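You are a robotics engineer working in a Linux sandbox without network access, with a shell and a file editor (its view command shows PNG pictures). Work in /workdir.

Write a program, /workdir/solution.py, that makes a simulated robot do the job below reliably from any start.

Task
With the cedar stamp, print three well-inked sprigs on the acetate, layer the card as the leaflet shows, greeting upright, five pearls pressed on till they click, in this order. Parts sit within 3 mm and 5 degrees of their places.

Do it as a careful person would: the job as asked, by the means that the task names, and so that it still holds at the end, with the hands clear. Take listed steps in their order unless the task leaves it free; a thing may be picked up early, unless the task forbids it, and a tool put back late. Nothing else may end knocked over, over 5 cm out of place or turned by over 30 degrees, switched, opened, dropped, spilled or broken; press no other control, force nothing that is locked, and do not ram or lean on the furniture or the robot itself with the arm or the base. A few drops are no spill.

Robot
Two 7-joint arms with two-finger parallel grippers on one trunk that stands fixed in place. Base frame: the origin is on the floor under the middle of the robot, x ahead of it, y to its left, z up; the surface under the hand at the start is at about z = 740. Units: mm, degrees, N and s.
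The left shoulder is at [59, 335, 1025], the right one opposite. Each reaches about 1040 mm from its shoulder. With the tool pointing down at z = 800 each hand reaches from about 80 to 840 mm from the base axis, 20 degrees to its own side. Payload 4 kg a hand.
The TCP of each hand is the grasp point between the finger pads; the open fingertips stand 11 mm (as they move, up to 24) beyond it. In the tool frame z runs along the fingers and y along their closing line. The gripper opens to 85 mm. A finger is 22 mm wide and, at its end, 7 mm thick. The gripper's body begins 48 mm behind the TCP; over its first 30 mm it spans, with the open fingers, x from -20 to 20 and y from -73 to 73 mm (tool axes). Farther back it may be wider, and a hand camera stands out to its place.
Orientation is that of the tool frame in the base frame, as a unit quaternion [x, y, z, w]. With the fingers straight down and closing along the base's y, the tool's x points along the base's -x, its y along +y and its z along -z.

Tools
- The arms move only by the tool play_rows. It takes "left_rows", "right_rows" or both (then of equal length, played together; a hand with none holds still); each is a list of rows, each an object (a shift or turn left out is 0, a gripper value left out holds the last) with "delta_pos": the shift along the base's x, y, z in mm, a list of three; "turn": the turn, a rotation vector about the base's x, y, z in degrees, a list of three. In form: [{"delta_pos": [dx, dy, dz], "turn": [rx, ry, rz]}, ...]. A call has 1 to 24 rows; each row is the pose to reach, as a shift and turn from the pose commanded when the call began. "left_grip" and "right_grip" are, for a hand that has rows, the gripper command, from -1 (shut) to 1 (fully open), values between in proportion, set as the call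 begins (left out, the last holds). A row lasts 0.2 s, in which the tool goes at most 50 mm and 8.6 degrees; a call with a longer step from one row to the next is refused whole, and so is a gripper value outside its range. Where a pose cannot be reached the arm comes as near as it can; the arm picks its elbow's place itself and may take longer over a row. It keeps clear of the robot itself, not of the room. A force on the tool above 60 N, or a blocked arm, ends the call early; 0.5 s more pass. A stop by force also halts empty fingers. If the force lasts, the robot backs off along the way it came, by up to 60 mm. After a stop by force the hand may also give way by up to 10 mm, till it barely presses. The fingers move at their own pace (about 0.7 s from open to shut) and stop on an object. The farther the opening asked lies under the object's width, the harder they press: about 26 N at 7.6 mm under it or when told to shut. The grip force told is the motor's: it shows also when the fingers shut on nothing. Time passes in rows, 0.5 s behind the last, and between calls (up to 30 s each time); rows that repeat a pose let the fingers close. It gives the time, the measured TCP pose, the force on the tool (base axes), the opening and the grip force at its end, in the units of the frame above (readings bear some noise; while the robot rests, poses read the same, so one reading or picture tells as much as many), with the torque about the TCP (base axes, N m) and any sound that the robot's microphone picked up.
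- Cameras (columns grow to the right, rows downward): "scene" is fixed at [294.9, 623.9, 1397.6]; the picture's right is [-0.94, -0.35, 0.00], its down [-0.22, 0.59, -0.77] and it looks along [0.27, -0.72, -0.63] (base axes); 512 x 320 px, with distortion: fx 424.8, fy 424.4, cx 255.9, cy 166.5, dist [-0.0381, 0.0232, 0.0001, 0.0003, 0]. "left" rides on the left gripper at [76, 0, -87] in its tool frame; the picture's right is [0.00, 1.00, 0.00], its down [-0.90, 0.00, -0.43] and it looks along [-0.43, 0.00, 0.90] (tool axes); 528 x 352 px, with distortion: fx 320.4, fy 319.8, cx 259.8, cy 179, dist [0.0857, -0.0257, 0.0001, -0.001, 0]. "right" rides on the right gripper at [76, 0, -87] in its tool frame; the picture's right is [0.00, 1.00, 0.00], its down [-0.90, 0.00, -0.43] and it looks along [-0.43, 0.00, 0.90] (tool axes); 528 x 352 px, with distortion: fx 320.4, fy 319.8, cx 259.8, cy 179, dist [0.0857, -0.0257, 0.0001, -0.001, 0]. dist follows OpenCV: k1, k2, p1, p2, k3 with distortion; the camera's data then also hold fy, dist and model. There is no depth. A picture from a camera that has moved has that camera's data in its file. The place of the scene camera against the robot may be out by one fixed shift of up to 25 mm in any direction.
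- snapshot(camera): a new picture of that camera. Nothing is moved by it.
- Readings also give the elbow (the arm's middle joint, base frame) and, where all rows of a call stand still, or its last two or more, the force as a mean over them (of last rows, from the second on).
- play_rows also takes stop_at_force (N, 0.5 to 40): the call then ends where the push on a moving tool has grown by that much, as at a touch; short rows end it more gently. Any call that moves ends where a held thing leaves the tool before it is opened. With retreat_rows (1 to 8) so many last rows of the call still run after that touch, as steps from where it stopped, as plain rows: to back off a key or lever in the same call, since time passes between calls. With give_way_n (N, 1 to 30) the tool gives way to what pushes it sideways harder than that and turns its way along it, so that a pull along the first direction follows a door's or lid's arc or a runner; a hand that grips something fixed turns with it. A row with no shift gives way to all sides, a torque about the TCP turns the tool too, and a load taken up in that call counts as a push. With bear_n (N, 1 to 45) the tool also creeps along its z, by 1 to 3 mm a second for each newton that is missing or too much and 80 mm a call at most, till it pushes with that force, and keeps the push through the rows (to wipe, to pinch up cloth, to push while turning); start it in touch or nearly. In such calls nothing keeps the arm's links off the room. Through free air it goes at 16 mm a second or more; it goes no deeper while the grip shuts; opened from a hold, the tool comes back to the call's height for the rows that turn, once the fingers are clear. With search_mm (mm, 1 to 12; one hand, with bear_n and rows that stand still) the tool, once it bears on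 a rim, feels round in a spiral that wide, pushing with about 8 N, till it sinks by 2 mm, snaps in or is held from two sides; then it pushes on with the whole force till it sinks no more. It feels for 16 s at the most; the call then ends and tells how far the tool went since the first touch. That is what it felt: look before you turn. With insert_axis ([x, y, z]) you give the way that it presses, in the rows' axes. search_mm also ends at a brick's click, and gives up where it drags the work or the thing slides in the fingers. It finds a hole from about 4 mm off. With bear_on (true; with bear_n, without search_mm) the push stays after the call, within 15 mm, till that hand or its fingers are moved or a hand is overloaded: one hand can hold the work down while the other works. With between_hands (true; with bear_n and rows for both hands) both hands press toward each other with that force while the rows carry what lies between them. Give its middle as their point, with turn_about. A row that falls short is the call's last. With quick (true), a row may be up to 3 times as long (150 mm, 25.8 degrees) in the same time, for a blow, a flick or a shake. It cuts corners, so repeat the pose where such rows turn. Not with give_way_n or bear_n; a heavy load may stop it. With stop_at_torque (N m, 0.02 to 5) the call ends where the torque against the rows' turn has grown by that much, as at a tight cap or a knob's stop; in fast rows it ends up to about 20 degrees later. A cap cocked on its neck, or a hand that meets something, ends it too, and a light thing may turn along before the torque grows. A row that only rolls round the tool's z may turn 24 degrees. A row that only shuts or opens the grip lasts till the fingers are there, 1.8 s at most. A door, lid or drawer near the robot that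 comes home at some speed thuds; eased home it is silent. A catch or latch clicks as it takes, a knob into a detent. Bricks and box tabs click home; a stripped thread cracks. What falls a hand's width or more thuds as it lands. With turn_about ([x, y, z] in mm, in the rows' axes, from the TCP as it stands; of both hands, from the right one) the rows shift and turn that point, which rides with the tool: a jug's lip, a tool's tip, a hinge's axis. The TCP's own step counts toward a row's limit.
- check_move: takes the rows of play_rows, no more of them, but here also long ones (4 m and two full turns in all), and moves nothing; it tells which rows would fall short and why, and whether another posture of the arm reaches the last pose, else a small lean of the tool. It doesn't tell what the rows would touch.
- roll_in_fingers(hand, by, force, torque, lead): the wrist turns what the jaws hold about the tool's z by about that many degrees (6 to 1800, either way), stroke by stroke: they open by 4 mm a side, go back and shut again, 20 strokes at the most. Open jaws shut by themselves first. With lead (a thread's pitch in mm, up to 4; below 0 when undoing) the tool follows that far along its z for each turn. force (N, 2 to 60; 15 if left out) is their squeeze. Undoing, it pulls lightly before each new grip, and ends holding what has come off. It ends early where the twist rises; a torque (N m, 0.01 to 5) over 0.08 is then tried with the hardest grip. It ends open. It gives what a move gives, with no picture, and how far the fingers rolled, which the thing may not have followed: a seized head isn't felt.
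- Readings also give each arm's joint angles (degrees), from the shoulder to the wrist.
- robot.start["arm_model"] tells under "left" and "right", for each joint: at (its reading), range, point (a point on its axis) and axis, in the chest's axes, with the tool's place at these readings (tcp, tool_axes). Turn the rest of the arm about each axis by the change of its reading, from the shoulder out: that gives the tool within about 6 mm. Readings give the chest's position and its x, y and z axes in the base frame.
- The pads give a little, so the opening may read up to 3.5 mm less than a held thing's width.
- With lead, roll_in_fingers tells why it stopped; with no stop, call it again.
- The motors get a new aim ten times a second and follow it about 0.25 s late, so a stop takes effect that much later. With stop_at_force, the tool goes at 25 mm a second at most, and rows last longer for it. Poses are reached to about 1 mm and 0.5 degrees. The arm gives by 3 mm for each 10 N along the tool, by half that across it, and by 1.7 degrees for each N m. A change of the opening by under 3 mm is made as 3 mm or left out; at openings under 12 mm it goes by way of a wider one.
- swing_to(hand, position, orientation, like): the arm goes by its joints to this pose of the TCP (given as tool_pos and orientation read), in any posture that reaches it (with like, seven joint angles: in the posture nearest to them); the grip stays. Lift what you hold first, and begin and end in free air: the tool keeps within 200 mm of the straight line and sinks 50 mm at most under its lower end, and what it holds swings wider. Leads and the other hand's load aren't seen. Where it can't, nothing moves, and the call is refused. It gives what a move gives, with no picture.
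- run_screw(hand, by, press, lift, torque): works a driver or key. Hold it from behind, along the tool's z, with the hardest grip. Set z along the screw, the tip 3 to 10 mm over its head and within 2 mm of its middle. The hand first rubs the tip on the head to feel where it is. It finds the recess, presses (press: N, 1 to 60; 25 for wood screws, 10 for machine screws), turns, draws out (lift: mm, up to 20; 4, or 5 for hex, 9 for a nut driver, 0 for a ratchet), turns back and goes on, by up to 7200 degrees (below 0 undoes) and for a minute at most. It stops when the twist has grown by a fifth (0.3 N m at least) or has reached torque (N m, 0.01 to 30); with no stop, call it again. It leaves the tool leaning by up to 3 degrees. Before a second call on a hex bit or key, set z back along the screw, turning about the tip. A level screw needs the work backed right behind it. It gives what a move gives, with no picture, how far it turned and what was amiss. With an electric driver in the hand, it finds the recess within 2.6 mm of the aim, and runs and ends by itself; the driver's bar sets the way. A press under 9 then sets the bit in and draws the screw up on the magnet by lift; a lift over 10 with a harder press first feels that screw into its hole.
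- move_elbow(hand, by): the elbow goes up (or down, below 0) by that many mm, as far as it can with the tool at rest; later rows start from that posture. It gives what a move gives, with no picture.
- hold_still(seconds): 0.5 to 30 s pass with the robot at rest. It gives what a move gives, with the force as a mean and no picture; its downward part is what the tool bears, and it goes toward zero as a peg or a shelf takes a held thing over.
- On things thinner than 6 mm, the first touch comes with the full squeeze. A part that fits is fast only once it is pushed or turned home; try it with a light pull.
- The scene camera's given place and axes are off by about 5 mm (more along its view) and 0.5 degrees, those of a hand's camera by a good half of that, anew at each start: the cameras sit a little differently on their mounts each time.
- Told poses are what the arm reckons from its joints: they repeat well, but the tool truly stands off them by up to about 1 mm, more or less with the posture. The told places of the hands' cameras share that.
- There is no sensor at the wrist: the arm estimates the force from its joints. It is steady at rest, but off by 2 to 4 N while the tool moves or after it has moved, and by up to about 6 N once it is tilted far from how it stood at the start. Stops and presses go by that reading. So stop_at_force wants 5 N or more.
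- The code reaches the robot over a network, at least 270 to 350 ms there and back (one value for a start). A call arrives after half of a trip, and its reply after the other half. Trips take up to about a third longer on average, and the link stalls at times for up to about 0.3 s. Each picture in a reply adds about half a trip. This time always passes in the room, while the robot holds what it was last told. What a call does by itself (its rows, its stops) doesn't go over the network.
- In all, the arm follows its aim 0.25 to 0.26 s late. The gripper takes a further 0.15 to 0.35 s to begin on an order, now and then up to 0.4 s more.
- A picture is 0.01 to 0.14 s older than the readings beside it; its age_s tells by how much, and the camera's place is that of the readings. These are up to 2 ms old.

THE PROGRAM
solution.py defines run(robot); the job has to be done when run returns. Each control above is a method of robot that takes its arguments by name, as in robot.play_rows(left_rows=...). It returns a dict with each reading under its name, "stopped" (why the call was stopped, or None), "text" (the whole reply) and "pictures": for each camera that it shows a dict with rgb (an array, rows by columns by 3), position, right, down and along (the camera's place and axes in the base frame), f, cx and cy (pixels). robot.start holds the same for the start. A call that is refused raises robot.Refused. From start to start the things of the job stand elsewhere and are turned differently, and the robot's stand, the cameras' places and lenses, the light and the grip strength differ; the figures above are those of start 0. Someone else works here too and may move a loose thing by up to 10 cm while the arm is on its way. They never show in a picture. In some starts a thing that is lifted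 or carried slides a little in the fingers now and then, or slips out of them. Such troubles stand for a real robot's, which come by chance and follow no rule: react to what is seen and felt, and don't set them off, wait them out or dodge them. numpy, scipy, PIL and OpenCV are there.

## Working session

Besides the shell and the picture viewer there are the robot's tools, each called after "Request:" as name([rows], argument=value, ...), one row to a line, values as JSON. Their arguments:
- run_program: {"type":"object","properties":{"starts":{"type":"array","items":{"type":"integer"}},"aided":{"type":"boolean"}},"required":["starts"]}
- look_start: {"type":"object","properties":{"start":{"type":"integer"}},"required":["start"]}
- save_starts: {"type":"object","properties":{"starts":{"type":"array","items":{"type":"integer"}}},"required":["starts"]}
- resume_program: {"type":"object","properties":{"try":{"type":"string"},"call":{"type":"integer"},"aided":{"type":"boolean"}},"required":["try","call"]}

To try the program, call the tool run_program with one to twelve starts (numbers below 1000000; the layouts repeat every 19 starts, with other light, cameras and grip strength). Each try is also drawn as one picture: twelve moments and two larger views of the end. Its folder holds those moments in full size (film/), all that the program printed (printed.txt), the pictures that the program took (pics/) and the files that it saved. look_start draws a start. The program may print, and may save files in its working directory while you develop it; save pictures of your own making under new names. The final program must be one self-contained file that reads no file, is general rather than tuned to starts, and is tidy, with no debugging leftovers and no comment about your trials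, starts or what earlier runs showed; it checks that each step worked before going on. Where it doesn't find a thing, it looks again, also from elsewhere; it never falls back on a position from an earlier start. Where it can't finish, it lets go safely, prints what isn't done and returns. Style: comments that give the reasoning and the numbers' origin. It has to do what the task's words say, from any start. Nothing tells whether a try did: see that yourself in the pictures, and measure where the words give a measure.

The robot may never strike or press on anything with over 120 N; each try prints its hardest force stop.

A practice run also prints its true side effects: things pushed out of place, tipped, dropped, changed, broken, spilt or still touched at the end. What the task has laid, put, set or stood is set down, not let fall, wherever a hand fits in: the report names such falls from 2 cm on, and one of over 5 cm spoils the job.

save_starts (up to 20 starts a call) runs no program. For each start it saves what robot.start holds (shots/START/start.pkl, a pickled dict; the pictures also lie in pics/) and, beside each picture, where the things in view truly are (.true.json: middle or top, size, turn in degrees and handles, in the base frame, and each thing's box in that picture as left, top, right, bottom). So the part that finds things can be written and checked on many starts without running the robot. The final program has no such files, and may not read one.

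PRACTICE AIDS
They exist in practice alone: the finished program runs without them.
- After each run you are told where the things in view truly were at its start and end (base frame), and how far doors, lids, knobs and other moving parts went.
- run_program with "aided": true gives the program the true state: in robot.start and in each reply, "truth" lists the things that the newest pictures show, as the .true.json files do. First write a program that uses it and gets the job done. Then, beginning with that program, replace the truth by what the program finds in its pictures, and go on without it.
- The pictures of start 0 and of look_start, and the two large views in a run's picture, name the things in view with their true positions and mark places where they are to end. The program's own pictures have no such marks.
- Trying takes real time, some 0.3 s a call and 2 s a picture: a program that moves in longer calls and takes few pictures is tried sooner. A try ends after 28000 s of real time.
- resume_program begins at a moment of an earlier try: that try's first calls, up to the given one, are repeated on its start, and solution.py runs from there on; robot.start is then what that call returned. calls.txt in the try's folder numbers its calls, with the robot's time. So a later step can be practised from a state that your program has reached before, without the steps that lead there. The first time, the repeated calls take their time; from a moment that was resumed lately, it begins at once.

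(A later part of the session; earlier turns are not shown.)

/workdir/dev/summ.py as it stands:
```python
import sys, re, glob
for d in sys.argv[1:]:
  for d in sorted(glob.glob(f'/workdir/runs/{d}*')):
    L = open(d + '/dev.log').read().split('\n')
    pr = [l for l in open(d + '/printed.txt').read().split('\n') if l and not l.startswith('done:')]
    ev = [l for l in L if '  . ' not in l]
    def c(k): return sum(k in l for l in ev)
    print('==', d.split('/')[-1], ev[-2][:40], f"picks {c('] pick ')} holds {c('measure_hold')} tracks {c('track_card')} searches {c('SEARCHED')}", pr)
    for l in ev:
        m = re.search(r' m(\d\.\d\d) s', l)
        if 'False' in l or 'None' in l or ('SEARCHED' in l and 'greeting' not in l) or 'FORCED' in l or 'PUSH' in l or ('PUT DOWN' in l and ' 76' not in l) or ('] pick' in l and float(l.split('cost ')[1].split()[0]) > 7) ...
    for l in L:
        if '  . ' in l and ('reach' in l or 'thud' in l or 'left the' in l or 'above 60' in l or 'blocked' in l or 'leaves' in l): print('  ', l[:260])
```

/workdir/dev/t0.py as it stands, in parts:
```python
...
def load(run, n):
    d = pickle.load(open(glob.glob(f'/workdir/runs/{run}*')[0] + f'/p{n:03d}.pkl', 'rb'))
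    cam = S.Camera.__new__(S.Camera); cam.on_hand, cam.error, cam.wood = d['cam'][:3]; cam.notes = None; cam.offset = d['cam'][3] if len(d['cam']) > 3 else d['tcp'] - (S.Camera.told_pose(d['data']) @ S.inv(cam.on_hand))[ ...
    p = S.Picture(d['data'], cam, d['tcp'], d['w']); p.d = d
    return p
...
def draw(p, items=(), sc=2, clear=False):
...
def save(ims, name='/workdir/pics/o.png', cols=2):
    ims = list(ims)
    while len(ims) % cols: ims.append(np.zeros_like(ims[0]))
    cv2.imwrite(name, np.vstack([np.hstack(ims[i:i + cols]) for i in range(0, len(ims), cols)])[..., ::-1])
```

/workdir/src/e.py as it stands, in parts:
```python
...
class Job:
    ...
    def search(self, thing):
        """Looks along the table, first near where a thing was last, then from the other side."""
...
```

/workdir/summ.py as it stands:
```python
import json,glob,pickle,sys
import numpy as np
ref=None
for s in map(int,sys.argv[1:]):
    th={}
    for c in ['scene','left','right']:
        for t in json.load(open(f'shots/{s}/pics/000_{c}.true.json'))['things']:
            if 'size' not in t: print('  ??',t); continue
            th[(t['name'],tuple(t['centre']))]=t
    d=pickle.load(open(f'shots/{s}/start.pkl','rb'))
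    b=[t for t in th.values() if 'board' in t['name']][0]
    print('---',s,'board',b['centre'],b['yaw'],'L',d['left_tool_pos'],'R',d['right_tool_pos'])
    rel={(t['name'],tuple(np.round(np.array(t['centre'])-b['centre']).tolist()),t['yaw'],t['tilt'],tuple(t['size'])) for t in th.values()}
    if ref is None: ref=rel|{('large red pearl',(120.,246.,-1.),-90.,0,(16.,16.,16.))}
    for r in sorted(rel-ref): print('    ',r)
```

Request:
run_program(starts=[0,1,2,3,6,9], aided=true)

```text
start 0: the program ran to its end; ended at 656 s after 318 calls; force stops 0; side effects: none; picture: runs/036_start0/film.png
truly, at the start (base frame, mm): cedar stamp middle [670.0, 165.0, 758.0], turned -90.0 degrees; framed acetate window middle [540.0, 110.0, 750.0], turned -90.0 degrees; red ribbon band middle [660.0, -290.0, 757.0], turned -90.0 degrees; green spacer band middle [738.0, -290.0, 757.0], turned -90.0 degrees; gold card frame middle [540.0, -290.0, 757.0], turned -90.0 degrees; cream greeting band middle [495.0, -90.0, 757.0], turned -90.0 degrees; white holly band middle [742.0, -90.0, 761.0], turned -90.0 degrees; large red pearl middle [740.0, 40.0, 754.0], turned -90.0 degrees; large red pearl middle [675.0, 40.0, 754.0], turned -90.0 degrees; large red pearl middle [740.0, 98.0, 754.0], turned -90.0 degrees; large red pearl middle [675.0, 98.0, 754.0], turned -90.0 degrees; large red pearl middle [720.0, 294.0, 748.0], turned 62.0 degrees; music paper card back middle [620.0, -90.0, 764.0], turned -90.0 degrees; card project board middle [620.0, -90.0, 755.0], turned -90.0 degrees; green ink pad middle [565.0, 290.0, 748.0], turned -90.0 degrees
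truly, at the end (base frame, mm): cedar stamp middle [669.0, 165.0, 758.0], turned -89.0 degrees; framed acetate window middle [620.0, -90.0, 760.0], turned -90.0 degrees; red ribbon band middle [574.0, -91.0, 753.0], turned -90.0 degrees; gold card frame middle [620.0, -90.0, 767.0], turned -90.0 degrees; cream greeting band middle [495.0, -90.0, 757.0], turned -90.0 degrees; large red pearl middle [740.0, 98.0, 754.0], turned -90.0 degrees; large red pearl middle [675.0, 98.0, 754.0], turned -90.0 degrees; large red pearl middle [720.0, 294.0, 748.0], turned 62.0 degrees; red napkin middle [564.0, -545.0, 757.0], its own corners [[629.0, -448.0, 745.0], [587.0, -514.0, 740.0], [487.0, -640.0, 741.0], [609.0, -533.0, 778.0]], 28% lying open; green ink pad middle [565.0, 290.0, 748.0], turned -90.0 degrees; folded cream t-shirt middle [773.0, -543.0, 771.0], turned -89.0 degrees; folded cream t-shirt middle [766.0, -538.0, 750.0], turned -91.0 degrees; music paper card back middle [620.0, -90.0, 764.0], turned -90.0 degrees; card project board middle [620.0, -90.0, 755.0], turned -90.0 degrees
done: the sprigs
the green band slipped out of the fingers
done: the green band
the red band slipped out of the fingers
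done: the red band
the acetate window slipped out of the fingers
done: the acetate window
the gold frame slipped out of the fingers
done: the gold frame
the holly band slipped out of the fingers
the holly band is nowhere to be seen; not done: the holly band, the greeting band, the pearls

start 1: the program ran to its end; ended at 985 s after 484 calls; force stops 0; side effects: none; picture: runs/036_start1/film.png
truly, at the start (base frame, mm): cedar stamp middle [670.0, 165.0, 758.0], turned -90.0 degrees; framed acetate window middle [540.0, 110.0, 750.0], turned -90.0 degrees; red ribbon band middle [660.0, -290.0, 757.0], turned -90.0 degrees; green spacer band middle [738.0, -290.0, 757.0], turned -90.0 degrees; gold card frame middle [540.0, -290.0, 757.0], turned -90.0 degrees; cream greeting band middle [495.0, -90.0, 757.0], turned -90.0 degrees; white holly band middle [742.0, -90.0, 761.0], turned -90.0 degrees; large red pearl middle [740.0, 40.0, 754.0], turned -90.0 degrees; large red pearl middle [675.0, 40.0, 754.0], turned -90.0 degrees; large red pearl middle [740.0, 98.0, 754.0], turned -90.0 degrees; large red pearl middle [675.0, 98.0, 754.0], turned -90.0 degrees; large red pearl middle [699.0, 294.0, 748.0], turned -145.0 degrees; music paper card back middle [620.0, -90.0, 764.0], turned -90.0 degrees; card project board middle [620.0, -90.0, 755.0], turned -90.0 degrees; green ink pad middle [565.0, 290.0, 748.0], turned -90.0 degrees; card leaflet middle [914.0, -98.0, 873.0], turned -92.0 degrees
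truly, at the end (base frame, mm): cedar stamp middle [672.0, 165.0, 758.0], turned -89.0 degrees; framed acetate window middle [619.0, -90.0, 762.0], turned -89.0 degrees; red ribbon band middle [572.0, -91.0, 756.0], turned -89.0 degrees; green spacer band middle [671.0, -89.0, 754.0], turned -88.0 degrees; gold card frame middle [619.0, -91.0, 769.0], turned -89.0 degrees; cream greeting band middle [526.0, -91.0, 748.0], turned -90.0 degrees; white holly band middle [675.0, -89.0, 775.0], turned -89.0 degrees; large red pearl middle [740.0, 40.0, 754.0], turned -90.0 degrees; large red pearl middle [675.0, 40.0, 754.0], turned -90.0 degrees; large red pearl middle [740.0, 98.0, 754.0], turned -90.0 degrees; large red pearl middle [675.0, 98.0, 754.0], turned -90.0 degrees; large red pearl middle [699.0, 294.0, 748.0], turned -145.0 degrees; red napkin middle [564.0, -545.0, 757.0], its own corners [[629.0, -448.0, 745.0], [587.0, -514.0, 740.0], [487.0, -640.0, 741.0], [609.0, -533.0, 778.0]], 28% lying open; green ink pad middle [565.0, 290.0, 748.0], turned -90.0 degrees; folded cream t-shirt middle [773.0, -543.0, 771.0], turned -89.0 degrees; folded cream t-shirt middle [766.0, -538.0, 750.0], turned -91.0 degrees
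done: the sprigs
the green band slipped out of the fingers
done: the green band
the red band slipped out of the fingers
done: the red band
the acetate window slipped out of the fingers
done: the acetate window
the gold frame slipped out of the fingers
the gold frame slipped out of the fingers
done: the gold frame
the holly band slipped out of the fingers
done: the holly band
the greeting band slipped out of the fingers
the greeting band is nowhere to be seen; not done: the greeting band, the pearls

start 2: the program ran to its end; ended at 689 s after 358 calls; force stops 0; side effects: none; picture: runs/036_start2/film.png
truly, at the start (base frame, mm): cedar stamp middle [670.0, 315.0, 758.0], turned -90.0 degrees; framed acetate window middle [540.0, 260.0, 750.0], turned -90.0 degrees; red ribbon band middle [660.0, -140.0, 757.0], turned -90.0 degrees; green spacer band middle [738.0, -140.0, 757.0], turned -90.0 degrees; gold card frame middle [540.0, -140.0, 757.0], turned -90.0 degrees; cream greeting band middle [495.0, 60.0, 757.0], turned -90.0 degrees; white holly band middle [717.0, 84.0, 757.0], turned -86.0 degrees; large red pearl middle [740.0, 190.0, 754.0], turned -90.0 degrees; large red pearl middle [675.0, 190.0, 754.0], turned -90.0 degrees; large red pearl middle [740.0, 248.0, 754.0], turned -90.0 degrees; large red pearl middle [675.0, 248.0, 754.0], turned -90.0 degrees; large red pearl middle [740.0, 306.0, 754.0], turned -90.0 degrees; green ink pad middle [565.0, 440.0, 748.0], turned -90.0 degrees; music paper card back middle [620.0, 60.0, 764.0], turned -90.0 degrees; card project board middle [620.0, 60.0, 755.0], turned -90.0 degrees
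truly, at the end (base frame, mm): cedar stamp middle [671.0, 314.0, 758.0], turned -90.0 degrees; framed acetate window middle [620.0, 59.0, 760.0], turned -90.0 degrees; red ribbon band middle [573.0, 59.0, 753.0], turned -90.0 degrees; green spacer band middle [672.0, 60.0, 753.0], turned -90.0 degrees; gold card frame middle [620.0, 59.0, 767.0], turned -90.0 degrees; cream greeting band middle [564.0, 59.0, 771.0], turned -90.0 degrees; white holly band middle [676.0, 59.0, 775.0], turned -90.0 degrees; large red pearl middle [740.0, 190.0, 754.0], turned -90.0 degrees; large red pearl middle [675.0, 190.0, 754.0], turned -90.0 degrees; large red pearl middle [740.0, 248.0, 754.0], turned -90.0 degrees; large red pearl middle [675.0, 248.0, 754.0], turned -90.0 degrees; large red pearl middle [740.0, 306.0, 754.0], turned -90.0 degrees; music paper card back middle [620.0, 60.0, 764.0], turned -90.0 degrees; card project board middle [620.0, 60.0, 755.0], turned -90.0 degrees; green ink pad middle [565.0, 440.0, 748.0], turned -90.0 degrees; card leaflet middle [914.0, 92.0, 873.0], turned -89.0 degrees
done: the sprigs
the green band slipped out of the fingers
done: the green band
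the red band slipped out of the fingers
done: the red band
the acetate window slipped out of the fingers
done: the acetate window
the gold frame slipped out of the fingers
done: the gold frame
the holly band slipped out of the fingers
done: the holly band
the greeting band slipped out of the fingers
done: the greeting band
done: the pearls

start 3: the program ran to its end; ended at 344 s after 141 calls; force stops 0; side effects: none; picture: runs/036_start3/film.png
truly, at the start (base frame, mm): cedar stamp middle [670.0, 315.0, 758.0], turned -90.0 degrees; framed acetate window middle [540.0, 260.0, 750.0], turned -90.0 degrees; red ribbon band middle [660.0, -140.0, 757.0], turned -90.0 degrees; green spacer band middle [738.0, -140.0, 757.0], turned -90.0 degrees; gold card frame middle [540.0, -140.0, 757.0], turned -90.0 degrees; cream greeting band middle [495.0, 60.0, 757.0], turned -90.0 degrees; white holly band middle [742.0, 60.0, 761.0], turned -90.0 degrees; large red pearl middle [740.0, 190.0, 754.0], turned -90.0 degrees; large red pearl middle [675.0, 190.0, 754.0], turned -90.0 degrees; large red pearl middle [740.0, 248.0, 754.0], turned -90.0 degrees; large red pearl middle [675.0, 248.0, 754.0], turned -90.0 degrees; large red pearl middle [740.0, 306.0, 754.0], turned -90.0 degrees; green ink pad middle [565.0, 440.0, 748.0], turned -90.0 degrees; music paper card back middle [620.0, 60.0, 764.0], turned -90.0 degrees; card project board middle [620.0, 60.0, 755.0], turned -90.0 degrees; red napkin middle [564.0, -395.0, 757.0], its own corners [[630.0, -298.0, 745.0], [587.0, -364.0, 740.0], [487.0, -490.0, 741.0], [609.0, -383.0, 778.0]], 28% lying open
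truly, at the end (base frame, mm): cedar stamp middle [671.0, 316.0, 758.0], turned -88.0 degrees; framed acetate window middle [540.0, 260.0, 750.0], turned -90.0 degrees; red ribbon band middle [660.0, -140.0, 757.0], turned -90.0 degrees; green spacer band middle [691.0, 2.0, 759.0], turned -92.0 degrees; gold card frame middle [540.0, -140.0, 757.0], turned -90.0 degrees; cream greeting band middle [495.0, 60.0, 757.0], turned -90.0 degrees; white holly band middle [742.0, 60.0, 761.0], turned -90.0 degrees; large red pearl middle [740.0, 190.0, 754.0], turned -90.0 degrees; large red pearl middle [675.0, 190.0, 754.0], turned -90.0 degrees; large red pearl middle [740.0, 248.0, 754.0], turned -90.0 degrees; large red pearl middle [675.0, 248.0, 754.0], turned -90.0 degrees; large red pearl middle [740.0, 306.0, 754.0], turned -90.0 degrees; red napkin middle [564.0, -395.0, 757.0], its own corners [[630.0, -298.0, 745.0], [587.0, -364.0, 740.0], [487.0, -490.0, 741.0], [609.0, -383.0, 778.0]], 28% lying open; green ink pad middle [565.0, 440.0, 748.0], turned -90.0 degrees; folded cream t-shirt middle [773.0, -393.0, 771.0], turned -89.0 degrees; folded cream t-shirt middle [767.0, -388.0, 750.0], turned -91.0 degrees
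done: the sprigs
the green band slipped out of the fingers
the green band is nowhere to be seen; not done: the green band, the red band, the acetate window, the gold frame, the holly band, the greeting band, the pearls

start 6: the program ran to its end; ended at 181 s after 82 calls; force stops 0; side effects: none; picture: runs/036_start6/film.png
truly, at the start (base frame, mm): cedar stamp middle [670.0, 265.0, 758.0], turned -90.0 degrees; framed acetate window middle [540.0, 210.0, 750.0], turned -90.0 degrees; red ribbon band middle [660.0, -190.0, 757.0], turned -90.0 degrees; green spacer band middle [738.0, -190.0, 757.0], turned -90.0 degrees; gold card frame middle [540.0, -190.0, 757.0], turned -90.0 degrees; cream greeting band middle [495.0, 10.0, 757.0], turned -90.0 degrees; white holly band middle [742.0, 10.0, 761.0], turned -90.0 degrees; large red pearl middle [740.0, 140.0, 754.0], turned -90.0 degrees; large red pearl middle [675.0, 140.0, 754.0], turned -90.0 degrees; large red pearl middle [740.0, 198.0, 754.0], turned -90.0 degrees; large red pearl middle [675.0, 198.0, 754.0], turned -90.0 degrees; large red pearl middle [740.0, 256.0, 754.0], turned -90.0 degrees; music paper card back middle [620.0, 10.0, 764.0], turned -90.0 degrees; card project board middle [620.0, 10.0, 755.0], turned -90.0 degrees; green ink pad middle [565.0, 390.0, 748.0], turned -90.0 degrees
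truly, at the end (base frame, mm): cedar stamp middle [670.0, 265.0, 758.0], turned -89.0 degrees; framed acetate window middle [540.0, 210.0, 750.0], turned -90.0 degrees; red ribbon band middle [660.0, -190.0, 757.0], turned -90.0 degrees; green spacer band middle [691.0, -44.0, 758.0], turned -92.0 degrees; cream greeting band middle [495.0, 10.0, 757.0], turned -90.0 degrees; white holly band middle [742.0, 10.0, 761.0], turned -90.0 degrees; large red pearl middle [740.0, 140.0, 754.0], turned -90.0 degrees; large red pearl middle [675.0, 140.0, 754.0], turned -90.0 degrees; large red pearl middle [740.0, 198.0, 754.0], turned -90.0 degrees; large red pearl middle [675.0, 198.0, 754.0], turned -90.0 degrees; large red pearl middle [740.0, 256.0, 754.0], turned -90.0 degrees; red napkin middle [564.0, -445.0, 757.0], its own corners [[629.0, -348.0, 745.0], [587.0, -414.0, 740.0], [487.0, -540.0, 741.0], [609.0, -433.0, 778.0]], 28% lying open; folded cream t-shirt middle [773.0, -443.0, 771.0], turned -89.0 degrees; folded cream t-shirt middle [766.0, -438.0, 750.0], turned -91.0 degrees
done: the sprigs
the green band slipped out of the fingers
the green band lies out of reach; not done: the green band, the red band, the acetate window, the gold frame, the holly band, the greeting band, the pearls

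start 9: the program ran to its end; ended at 659 s after 326 calls; force stops 0; side effects: none; picture: runs/036_start9/film.png
truly, at the start (base frame, mm): cedar stamp middle [670.0, 165.0, 758.0], turned -90.0 degrees; framed acetate window middle [540.0, 110.0, 750.0], turned -90.0 degrees; red ribbon band middle [660.0, -290.0, 757.0], turned -90.0 degrees; green spacer band middle [738.0, -290.0, 757.0], turned -90.0 degrees; gold card frame middle [540.0, -290.0, 757.0], turned -90.0 degrees; cream greeting band middle [495.0, -90.0, 757.0], turned -90.0 degrees; white holly band middle [742.0, -90.0, 761.0], turned -90.0 degrees; large red pearl middle [740.0, 40.0, 754.0], turned -90.0 degrees; large red pearl middle [675.0, 40.0, 754.0], turned -90.0 degrees; large red pearl middle [665.0, 290.0, 748.0], turned 66.0 degrees; large red pearl middle [675.0, 98.0, 754.0], turned -90.0 degrees; large red pearl middle [740.0, 156.0, 754.0], turned -90.0 degrees; green ink pad middle [565.0, 290.0, 748.0], turned -90.0 degrees; music paper card back middle [620.0, -90.0, 764.0], turned -90.0 degrees; card project board middle [620.0, -90.0, 755.0], turned -90.0 degrees
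truly, at the end (base frame, mm): cedar stamp middle [670.0, 165.0, 758.0], turned -88.0 degrees; framed acetate window middle [619.0, -90.0, 760.0], turned -91.0 degrees; red ribbon band middle [574.0, -90.0, 753.0], turned -91.0 degrees; green spacer band middle [673.0, -91.0, 753.0], turned -91.0 degrees; gold card frame middle [620.0, -90.0, 767.0], turned -91.0 degrees; cream greeting band middle [495.0, -90.0, 757.0], turned -90.0 degrees; white holly band middle [710.0, -91.0, 751.0], turned -91.0 degrees; large red pearl middle [740.0, 40.0, 754.0], turned -90.0 degrees; large red pearl middle [675.0, 40.0, 754.0], turned -90.0 degrees; large red pearl middle [665.0, 290.0, 748.0], turned 66.0 degrees; large red pearl middle [675.0, 98.0, 754.0], turned -90.0 degrees; large red pearl middle [740.0, 156.0, 754.0], turned -90.0 degrees; red napkin middle [564.0, -545.0, 757.0], its own corners [[630.0, -447.0, 745.0], [587.0, -514.0, 740.0], [488.0, -640.0, 741.0], [609.0, -533.0, 778.0]], 28% lying open; green ink pad middle [565.0, 290.0, 748.0], turned -90.0 degrees; folded cream t-shirt middle [773.0, -543.0, 771.0], turned -89.0 degrees; folded cream t-shirt middle [767.0, -537.0, 750.0], turned -91.0 degrees
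done: the sprigs
the green band slipped out of the fingers
done: the green band
the red band slipped out of the fingers
done: the red band
the acetate window slipped out of the fingers
done: the acetate window
the gold frame slipped out of the fingers
done: the gold frame
the holly band slipped out of the fingers
the holly band is nowhere to be seen; not done: the holly band, the greeting band, the pearls
```

```bash
cd /workdir && python dev/summ.py 036 | grep -v "measure_hold\|left the tool" | cut -c1-200
```

```text
== 036_start0 [318 t656] END cpu 63.917272817 picks 10 holds 8 tracks 8 searches 4 ['the green band slipped out of the fingers', 'the red band slipped out of the fingers', 'the acetate window slipped 
   [67 t146] FORCED DROP green band 0.39 [ 712.98 -211.31  794.7    -0.08    0.      0.  ]
   [74 t155] search SEARCHED green band
   [109 t212] FORCED DROP red band 0.22 [ 640.92 -246.33  794.8    -0.11    0.     -0.16]
   [116 t222] search SEARCHED red band
   [154 t286] FORCED DROP acetate window 0.17 [554.23  76.46 798.59  -0.15   0.08   0.08]
   [161 t296] search SEARCHED acetate window
   [197 t358] FORCED DROP gold frame 0.28 [ 562.8  -233.9   793.39   -0.09    0.      0.  ]
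   [204 t367] search SEARCHED gold frame
   [242 t425] FORCED DROP holly band 0.89 [682.58 -90.34 795.07  -0.08   0.     0.  ]
== 036_start1 [484 t985] END cpu 141.596628546 picks 16 holds 15 tracks 15 searches 6 ['the green band slipped out of the fingers', 'the red band slipped out of the fingers', 'the acetate window slipp
   [65 t140] FORCED DROP green band 0.74 [ 690.93 -142.19  796.23    0.1    -0.08   -0.08]
   [72 t149] search SEARCHED green band
   [81 t170] close_on => False
   [93 t188] close_on => False
   [104 t209] pick green band right cost 7.4 open 42 hold [ 30.21  -0.48 -35.01 -89.66   0.34 -19.93] sq 15.7 goal [ 738.   -290.76  760.83   -0.23]
   [142 t278] FORCED DROP red band 0.70 [ 599.88 -152.26  796.3     0.7     0.     -0.49]
   [149 t286] search SEARCHED red band
   [188 t346] FORCED DROP acetate window 0.15 [552.37  80.15 799.6    0.43   0.16   0.16]
   [195 t356] search SEARCHED acetate window
   [233 t416] FORCED DROP gold frame 0.61 [ 588.35 -168.28  794.69    0.79    0.08    0.08]
   [240 t425] search SEARCHED gold frame
   [263 t459] is_seated gold frame False [ 0.63  0.33 -1.05 -0.18  1.49 -0.14] m0.94 s0.82 TRUE [620.0, -90.0, 769.0] y2.0 t2 z[765.0, 773.0]
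   [279 t490] search SEARCHED gold frame
   [330 t572] FORCED DROP holly band 0.45 [712.34 -89.87 795.29   0.7    0.02   0.09]
   [337 t581] search SEARCHED holly band
   [347 t604] push_clear PUSH True [ 713.07 -175.03  750.6     0.54    0.      0.  ]
   [375 t642] is_seated holly band False [-0.1   0.74  0.54 -0.82  0.35 -2.65] m0.98 s1.00 TRUE [675.0, -88.0, 778.0] y1.0 t3 z[769.0, 788.0]
   [410 t698] FORCED DROP greeting band 0.73 [545.   -90.51 794.55   0.56   0.08  -0.08]
   [85 t177]   . r 13 {'stop_at_force': 6} [699.3, -163.6, 796.2] F [1.4, -0.1, 0.3] w 42.3 0.0 J7 75.2 ['right hand out of reach, approached as far as the arm can: row 12 (row 12: joint 4 at its end 
   [87 t179]   . r 4 {'stop_at_force': 6} [698.7, -163.4, 789.5] F [1.9, 0.3, 0.7] w 42.3 0.2 J7 75.1 ['right hand out of reach, approached as far as the arm can: row 3 (row 3: joint 4 at its end (1 i
   [88 t180]   . r 2 {'stop_at_force': 6} [697.8, -163.4, 786.2] F [0.6, 0.0, 0.3] w 42.3 0.1 J7 75.2 ['right hand out of reach, approached as far as the arm can: row 2 (row 2: joint 4 at its end (1 i
   [89 t182]   . r 2 {'stop_at_force': 6} [698.4, -163.8, 786.0] F [-0.1, 0.3, 0.1] w 42.3 0.0 J7 75.2 ['right hand out of reach, approached as far as the arm can: row 2 (row 2: joint 4 at its end (1 
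   [90 t183]   . r 2 {'stop_at_force': 6} [698.0, -163.0, 784.7] F [0.8, -0.3, 0.1] w 42.3 0.1 J7 75.1 ['right hand out of reach, approached as far as the arm can: row 2 (row 2: joint 4 at its end (1 
   [91 t184]   . r 2 {'stop_at_force': 6} [697.2, -163.1, 785.1] F [1.7, 0.6, -0.2] w 42.3 0.2 J7 75.1 ['right hand out of reach, approached as far as the arm can: row 2 (row 2: joint 4 at its end (1 
   [92 t185]   . r 2 {'stop_at_force': 6} [696.7, -163.9, 783.8] F [1.5, 0.2, 0.1] w 42.3 0.1 J7 75.2 ['right hand out of reach, approached as far as the arm can: row 2 (row 2: joint 4 at its end (1 i
   [93 t188]   . r 8 {'stop_at_force': 6} [697.7, -163.4, 777.9] F [0.2, -0.2, 0.2] w 42.3 0.1 J7 75.8 ['right hand out of reach, approached as far as the arm can: row 6 (row 6: joint 4 at its end (1 
   [94 t191]   . r 4  [695.3, -163.8, 825.4] F [1.2, 0.4, -0.8] w 42.3 0.1 J7 75.6 ['right hand out of reach, approached as far as the arm can: row 4 (row 4: joint 4 at its end (1 is at the shoulder);
   [95 t192]   . r 1  [695.1, -164.0, 827.7] F [0.6, 1.1, -0.3] w 42.3 0.0 J7 75.6 ['right hand out of reach, approached as far as the arm can: row 1 (row 1: joint 4 at its end (1 is at the shoulder);
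== 036_start2 [358 t688] END cpu 24.265593054 picks 13 holds 12 tracks 12 searches 7 ['the green band slipped out of the fingers', 'the red band slipped out of the fingers', 'the acetate window slippe
   [66 t160] FORCED DROP green band 0.61 [698.13 -18.1  795.06  -0.08  -0.07  -0.25]
   [74 t175] search SEARCHED green band
   [112 t244] FORCED DROP red band 0.15 [ 646.62 -109.53  794.92   -0.01    0.     -0.  ]
   [119 t255] search SEARCHED red band
   [154 t319] FORCED DROP acetate window 0.20 [555.05 221.66 798.22  -0.2    0.08   0.08]
   [162 t334] search SEARCHED acetate window
   [202 t405] FORCED DROP gold frame 0.76 [599.98  11.31 793.51  -0.19   0.08  -0.08]
   [209 t414] search SEARCHED gold frame
   [241 t466] look_closer holly band False [714.21  82.25 750.77   2.46   0.57  -1.76] m0.59 s0.98 TRUE [713.0, 83.0, 756.0] y3.0 t24 z[746.0, 766.0]
   [246 t476] search SEARCHED holly band
   [255 t497] close_on => False
   [265 t514] pick holly band left cost 10.1 open 35.0 hold [ 61.8   -0.76 -22.04  89.77   0.19   0.08] sq 14.6 goal [540.07 259.93 750.    -0.2 ]
   [267 t517] FORCED DROP holly band 0.71 [589.68 208.74 798.33   0.09  -0.3   -0.08]
   [275 t532] search SEARCHED holly band
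   [310 t593] FORCED DROP greeting band 0.47 [527.23  59.55 793.02  -0.18   0.08   0.08]
   [329 t636] push_clear PUSH True [529.64 143.83 750.    -1.41   0.     0.  ]
== 036_start3 [141 t344] END cpu 29.181697603 picks 2 holds 0 tracks 0 searches 0 ['the green band slipped out of the fingers', 'the green band is nowhere to be seen; not done: the green band, the red
   [68 t156] FORCED DROP green band 0.71 [691.04   2.25 794.7   -0.06  -0.     0.16]
== 036_start6 [82 t181] END cpu 12.863972249 picks 2 holds 0 tracks 0 searches 2 ['the green band slipped out of the fingers', 'the green band lies out of reach; not done: the green band, the red band
   [67 t146] FORCED DROP green band 0.74 [690.09 -43.84 795.42  -0.22   0.    -0.  ]
   [78 t171] search SEARCHED green band
== 036_start9 [326 t659] END cpu 70.620606721 picks 10 holds 9 tracks 9 searches 4 ['the green band slipped out of the fingers', 'the red band slipped out of the fingers', 'the acetate window slipped 
   [65 t140] FORCED DROP green band 0.79 [ 686.76 -130.01  795.33   -0.05   -0.16   -0.16]
   [72 t149] search SEARCHED green band
   [103 t202] FORCED DROP red band 0.59 [ 608.38 -172.61  794.86   -0.63    0.      0.  ]
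   [110 t210] search SEARCHED red band
   [146 t270] FORCED DROP acetate window 0.58 [586.35  -6.16 797.62  -0.46   0.16   0.  ]
   [156 t288] search SEARCHED acetate window
   [206 t372] FORCED DROP gold frame 0.47 [ 577.88 -196.55  793.     -0.75    0.08   -0.08]
   [213 t382] search SEARCHED gold frame
   [253 t441] FORCED DROP holly band 0.74 [694.1  -91.3  795.53  -1.02  -0.52   0.09]
```

```bash
cd /workdir/dev && cat > t9.py <<'EOF'
from t2 import *
ims=[]
for run,key in (('036_start0','holly'),('036_start9','holly'),('036_start1','greeting'),('036_start3','green spacer'),('036_start6','green spacer'),('036_start2','holly')):
    L=[l for l in open(f'/workdir/runs/{run}/dev.log') if '  . ' not in l]
    k=max(k for k,l in enumerate(L) if 'FORCED DROP '+key.split()[0] in l) if run!='036_start2' else max(k for k,l in enumerate(L) if 'look_closer holly band False' in l)
    n=int(re.search(r'look (\d+)',[x for x in L[k:] if '] look ' in x][0])[1])
    p=load(run,n); print(run,n,[ (t['centre'],t['yaw'],t['tilt'],t['foot_top_z']) for t in p.d['truth'] if key in t['name'] or 'card back' in t['name']])
    ims.append(draw(p,sc=1))
save(ims)
EOF
python t9.py
```

```text
036_start0 53 [([717.0, -91.0, 751.0], -91.0, 142, [740.0, 763.0]), ([620.0, -90.0, 764.0], -90.0, 0, [746.0, 782.0])]
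036_start9 55 [([710.0, -91.0, 751.0], -91.0, 142, [740.0, 763.0]), ([620.0, -90.0, 764.0], -91.0, 0, [746.0, 782.0])]
036_start1 85 [([526.0, -91.0, 748.0], -90.0, 180, [746.0, 750.0]), ([618.0, -90.0, 766.0], -89.0, 2, [746.0, 786.0])]
036_start3 17 [([691.0, 2.0, 759.0], -92.0, 46, [746.0, 771.0]), ([620.0, 60.0, 764.0], -90.0, 0, [746.0, 782.0])]
036_start6 18 [([691.0, -44.0, 758.0], -92.0, 46, [746.0, 771.0]), ([620.0, 10.0, 764.0], -90.0, 0, [746.0, 782.0])]
036_start2 54 [([713.0, 83.0, 756.0], -87.0, 24, [746.0, 766.0]), ([620.0, 60.0, 764.0], -90.0, 0, [746.0, 782.0])]
```

View /workdir/pics/o.png

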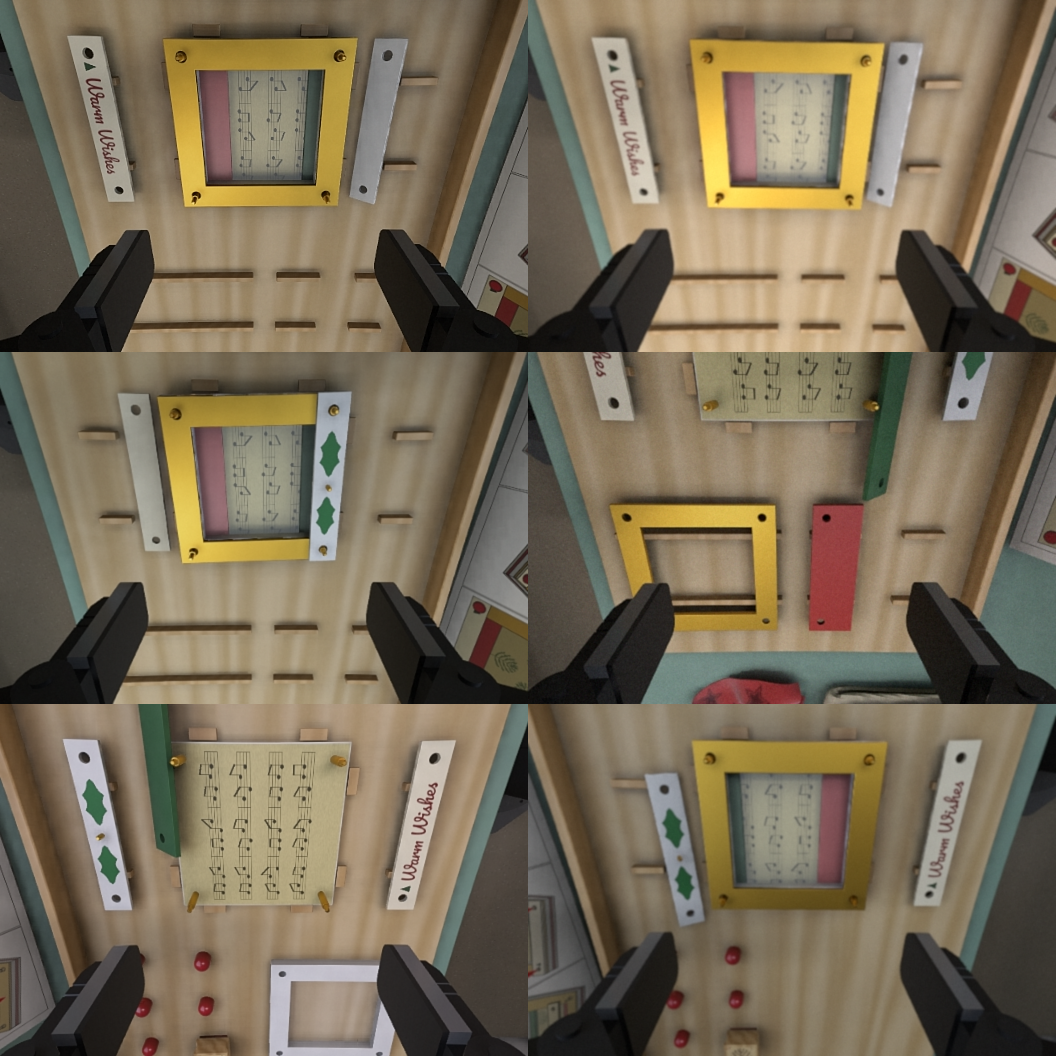

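```bash
cd /workdir && awk -F'[][ ]' '$2>=72 && $2<=125' runs/036_start1/dev.log | cut -c1-175 | grep -v "\] look "; ls runs/036_start*/job*; python - <<'EOF'
import pickle,glob
for n in range(15,30):
    d=pickle.load(open(f'/workdir/runs/036_start1/p{n:03d}.pkl','rb')); print(n,[(t['centre'],t['tilt']) for t in d['truth'] if 'card back' in t['name']],end='; ')
print(pickle.load(open('/workdir/shots/1/start.pkl','rb'))['arm_model']['left']['range'])
EOF
```

```text
[72 t149] spot green band True [ 691.83 -138.58  763.53   -0.48    7.59    2.99] m0.70 s1.00 TRUE [694.0, -141.0, 752.0] y-2.0 t10 z[747.0, 758.0]
[72 t149] search SEARCHED green band
[73 t152]   . r 4 {'right_grip': -0.0117647058823529} [694.5, -139.9, 837.0] F [-0.1, 1.0, -0.4] w 42.1 0.1 J7 73.2 
[74 t152] spot green band True [ 695.37 -141.74  756.63   -1.71    9.57    0.73] m0.97 s1.00 TRUE [694.0, -141.0, 752.0] y-2.0 t10 z[747.0, 758.0]
[75 t157]   . r 16 {'stop_at_force': 6} [698.2, -141.6, 790.9] F [0.2, -0.2, 2.2] w 42.3 0.1 J7 72.1 
[76 t157] look_closer green band True [ 695.53 -142.26  754.75   -1.58    9.24   -0.24] m0.91 s1.00 TRUE [695.0, -141.0, 752.0] y-1.0 t10 z[747.0, 758.0]
[77 t159]   . r 3 {'stop_at_force': 6} [698.3, -142.1, 785.2] F [-1.8, 1.6, 3.6] w 42.3 1.8 J7 71.7 
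[78 t160]   . r 1 {'stop_at_force': 6} [698.1, -142.5, 783.0] F [-2.2, -0.4, 3.6] w 42.3 1.4 J7 71.9 
[79 t162]   . r 7 {'stop_at_force': 6} [698.2, -142.4, 773.6] F [-2.1, 0.3, 4.0] w 42.8 2.0 J7 72.1 
[80 t168]   . r 1 {'right_grip': -0.39666374012291483} [697.2, -142.2, 774.6] F [-4.6, 1.0, 5.1] w 35.6 35.9 J7 72.2 
[81 t170]   . r 1 {'right_grip': -0.0117647058823529} [697.1, -142.2, 774.5] F [0.5, 0.8, 1.0] w 42.3 0.0 J7 72.1 
[81 t170] close_on => False
[82 t172]   . r 4  [699.2, -142.0, 828.1] F [-0.1, -0.4, -0.2] w 42.3 0.0 J7 72.1 
[83 t173]   . r 1 {'right_grip': -0.0117647058823529} [697.4, -162.1, 827.1] F [1.7, 1.8, 0.5] w 42.3 0.1 J7 73.2 
[84 t173] spot green band True [ 697.26 -142.42  756.4    -1.1    15.12    1.1 ] m0.99 s0.89 TRUE [696.0, -141.0, 753.0] y-1.0 t16 z[746.0, 759.0]
[85 t177]   . r 13 {'stop_at_force': 6} [699.3, -163.6, 796.2] F [1.4, -0.1, 0.3] w 42.3 0.0 J7 75.2 ['right hand out of reach, approached as far as the arm can: row 12 (row 1
[86 t177] look_closer green band True [ 697.3  -142.38  755.12   -1.26   15.09    0.03] m0.96 s0.88 TRUE [696.0, -141.0, 753.0] y-1.0 t16 z[746.0, 759.0]
[87 t179]   . r 4 {'stop_at_force': 6} [698.7, -163.4, 789.5] F [1.9, 0.3, 0.7] w 42.3 0.2 J7 75.1 ['right hand out of reach, approached as far as the arm can: row 3 (row 3: j
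[88 t180]   . r 2 {'stop_at_force': 6} [697.8, -163.4, 786.2] F [0.6, 0.0, 0.3] w 42.3 0.1 J7 75.2 ['right hand out of reach, approached as far as the arm can: row 2 (row 2: j
[89 t182]   . r 2 {'stop_at_force': 6} [698.4, -163.8, 786.0] F [-0.1, 0.3, 0.1] w 42.3 0.0 J7 75.2 ['right hand out of reach, approached as far as the arm can: row 2 (row 2: 
[90 t183]   . r 2 {'stop_at_force': 6} [698.0, -163.0, 784.7] F [0.8, -0.3, 0.1] w 42.3 0.1 J7 75.1 ['right hand out of reach, approached as far as the arm can: row 2 (row 2: 
[91 t184]   . r 2 {'stop_at_force': 6} [697.2, -163.1, 785.1] F [1.7, 0.6, -0.2] w 42.3 0.2 J7 75.1 ['right hand out of reach, approached as far as the arm can: row 2 (row 2: 
[92 t185]   . r 2 {'stop_at_force': 6} [696.7, -163.9, 783.8] F [1.5, 0.2, 0.1] w 42.3 0.1 J7 75.2 ['right hand out of reach, approached as far as the arm can: row 2 (row 2: j
[93 t188]   . r 8 {'stop_at_force': 6} [697.7, -163.4, 777.9] F [0.2, -0.2, 0.2] w 42.3 0.1 J7 75.8 ['right hand out of reach, approached as far as the arm can: row 6 (row 6: 
[93 t188] close_on => False
[94 t191]   . r 4  [695.3, -163.8, 825.4] F [1.2, 0.4, -0.8] w 42.3 0.1 J7 75.6 ['right hand out of reach, approached as far as the arm can: row 4 (row 4: joint 4 at its end (
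[95 t192]   . r 1  [695.1, -164.0, 827.7] F [0.6, 1.1, -0.3] w 42.3 0.0 J7 75.6 ['right hand out of reach, approached as far as the arm can: row 1 (row 1: joint 4 at its end (
[96 t197]   . r 22 {'right_grip': -0.0117647058823529} [700.7, -181.1, 826.5] F [-0.6, 0.9, -0.6] w 42.3 0.1 J7 -71.9 
[97 t198]   . r 3 {'right_grip': -0.0117647058823529} [700.4, -181.7, 828.0] F [-0.5, 1.5, -1.0] w 42.3 0.1 J7 -91.7 
[98 t198] spot green band True [ 697.46 -143.09  756.12   -1.39   16.35   -0.44] m0.96 s1.00 TRUE [696.0, -141.0, 753.0] y-1.0 t16 z[746.0, 759.0]
[99 t202]   . r 13 {'stop_at_force': 6} [701.2, -182.7, 788.5] F [0.3, 0.4, -0.4] w 42.3 0.1 J7 -92.5 
[100 t202] look_closer green band True [ 697.4  -142.01  754.8    -1.3    16.11    0.09] m0.98 s1.00 TRUE [696.0, -141.0, 753.0] y-1.0 t16 z[746.0, 759.0]
[101 t204]   . r 1 {'stop_at_force': 6} [700.5, -182.5, 785.5] F [0.6, 0.0, -0.1] w 42.3 0.1 J7 -91.4 
[102 t206]   . r 7 {'stop_at_force': 6} [701.5, -182.2, 777.2] F [0.5, 0.1, 0.9] w 42.3 0.1 J7 -91.4 
[103 t208]   . r 1 {'right_grip': -0.39666374012291483} [701.9, -182.5, 776.7] F [1.1, 0.1, 0.4] w 29.9 15.8 J7 -91.3 
[103 t208] close_on => True
[104 t209]   . r 3  [701.0, -182.0, 788.8] F [0.6, 0.2, -2.2] w 29.9 15.7 J7 -91.9 
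[104 t209] pick green band right cost 7.4 open 42 hold [ 30.21  -0.48 -35.01 -89.66   0.34 -19.93] sq 15.7 goal [ 738.   -290.76  760.83   -0.23]
[105 t210]   . r 1  [701.1, -182.5, 821.2] F [0.0, 1.4, -1.4] w 29.9 15.7 J7 -93.7 
[106 t212]   . r 5  [737.1, -331.0, 822.8] F [-1.0, 0.3, -0.8] w 29.9 16.0 J7 -67.5 
[107 t213]   . r 1  [737.6, -331.0, 797.1] F [-0.5, -0.2, -0.4] w 29.9 16.0 J7 -66.4 
[108 t218]   . r 22 {'stop_at_force': 6} [737.5, -331.5, 782.1] F [-0.3, -1.5, -0.6] w 29.9 16.2 J7 -66.1 ["stopped in row 22 (right hand): the force on the tool changed by as
[109 t220]   . r 1 {'right_grip': -0.0117647058823529} [737.5, -331.6, 782.1] F [-0.1, -1.6, -1.5] w 42.1 0.2 J7 -66.1 
[110 t221]   . r 4  [736.4, -331.3, 837.3] F [1.2, 1.5, -0.6] w 42.1 0.0 J7 -68.7 
[110 t221] put_down PUT DOWN [ 738.   -290.76  760.83   -0.23    0.      0.  ]
[111 t227]   . r 22 {'right_grip': -0.0117647058823529} [738.0, -295.5, 834.1] F [-0.3, -2.5, 0.0] w 42.1 0.1 J7 70.7 
[112 t228]   . r 3 {'right_grip': -0.0117647058823529} [738.0, -290.7, 834.1] F [0.5, -1.5, -0.1] w 42.1 0.1 J7 88.9 
[113 t228] spot green band True [ 737.69 -290.85  760.59   -0.72   -0.17    0.06] m0.97 s1.00 TRUE [737.0, -290.0, 757.0] y-1.0 t0 z[755.0, 760.0]
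[114 t232]   . r 13 {'stop_at_force': 6} [738.1, -290.7, 794.9] F [1.5, -0.6, -0.4] w 42.1 0.1 J7 89.7 
[115 t232] look_closer green band True [ 737.66 -291.1   759.98   -0.74    0.      0.  ] m0.94 s1.00 TRUE [737.0, -290.0, 757.0] y-1.0 t0 z[755.0, 760.0]
[116 t234]   . r 2 {'stop_at_force': 6} [737.1, -291.2, 788.7] F [1.0, -0.4, 0.6] w 42.1 0.0 J7 89.3 
[117 t236]   . r 8 {'stop_at_force': 6} [738.1, -291.0, 778.5] F [-0.4, -0.4, 1.2] w 42.1 0.1 J7 89.3 
[118 t238]   . r 1 {'right_grip': -0.39666374012291483} [738.2, -290.9, 778.8] F [-0.1, -0.4, 0.5] w 29.9 15.4 J7 89.0 
[118 t238] close_on => True
[119 t239]   . r 3  [737.5, -291.0, 790.4] F [0.9, -0.7, -0.4] w 29.9 15.9 J7 88.9 
[119 t239] pick green band right cost 0.0 open 42 hold [  0.07  -0.61 -18.82  90.24   0.24   0.4 ] sq 15.9 goal [673.14 -89.32 756.6    0.13]
[120 t240]   . r 1  [738.0, -291.2, 814.7] F [0.7, -0.6, -0.1] w 29.9 15.9 J7 88.7 
[121 t242]   . r 7  [673.6, -89.7, 814.4] F [-0.1, -0.3, 0.2] w 29.9 15.1 J7 72.6 
[122 t242] measure_hold green band True [ -0.14  -0.04 -18.66  90.    -0.33  -0.13] m0.87 s0.76 n152 at [673.14 -88.43 795.62   0.  ] TRUE [673.0, -88.0, 793.0] y0.0 t0 z[791.
[122 t242] track_card True [619.44 -92.14 753.83   0.88   0.08  -0.02] m0.57 s0.44 TRUE [619.0, -92.0, 766.0] y1.0 t2 z[746.0, 786.0]
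[123 t244]   . r 2 {'stop_at_force': 6} [671.9, -90.9, 812.0] F [-0.2, 1.3, 0.4] w 29.9 15.9 J7 73.7 
[124 t247]   . r 10 {'stop_at_force': 6} [672.2, -91.9, 803.2] F [0.5, 0.2, 0.9] w 29.9 15.6 J7 73.8 
[125 t249]   . r 9 {'stop_at_force': 6} [672.5, -91.5, 796.3] F [-0.1, 0.2, 0.3] w 29.9 16.4 J7 74.3 
runs/036_start0/job0071.pkl
runs/036_start0/job0113.pkl
runs/036_start0/job0158.pkl
runs/036_start0/job0201.pkl
runs/036_start0/job0246.pkl
runs/036_start1/job0069.pkl
runs/036_start1/job0146.pkl
runs/036_start1/job0192.pkl
runs/036_start1/job0237.pkl
runs/036_start1/job0275.pkl
runs/036_start1/job0334.pkl
runs/036_start1/job0414.pkl
runs/036_start2/job0070.pkl
runs/036_start2/job0116.pkl
runs/036_start2/job0158.pkl
runs/036_start2/job0206.pkl
runs/036_start2/job0271.pkl
runs/036_start2/job0314.pkl
runs/036_start3/job0072.pkl
runs/036_start6/job0071.pkl
runs/036_start9/job0069.pkl
runs/036_start9/job0107.pkl
runs/036_start9/job0150.pkl
runs/036_start9/job0210.pkl
runs/036_start9/job0257.pkl
15 [([620.0, -90.0, 764.0], 0)]; 16 [([620.0, -90.0, 764.0], 0)]; 17 [([620.0, -90.0, 764.0], 0)]; 18 [([620.0, -90.0, 764.0], 0)]; 19 [([620.0, -90.0, 764.0], 0)]; 20 [([620.0, -92.0, 766.0], 2)]; 21 [([620.0, -92.0, 766.0], 2)]; 22 [([620.0, -92.0, 766.0], 2)]; 23 [([620.0, -92.0, 766.0], 2)]; 24 [([619.0, -92.0, 766.0], 2)]; 25 [([619.0, -92.0, 766.0], 2)]; 26 [([619.0, -92.0, 766.0], 2)]; 27 [([619.0, -92.0, 766.0], 2)]; 28 [([619.0, -92.0, 766.0], 2)]; 29 [([619.0, -92.0, 766.0], 2)]; [[-175.0, 175.0], [-126.0, 126.0], [-175.0, 175.0], [2.0, 145.0], [-175.0, 175.0], [-117.0, 117.0], [-175.0, 175.0]]
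```

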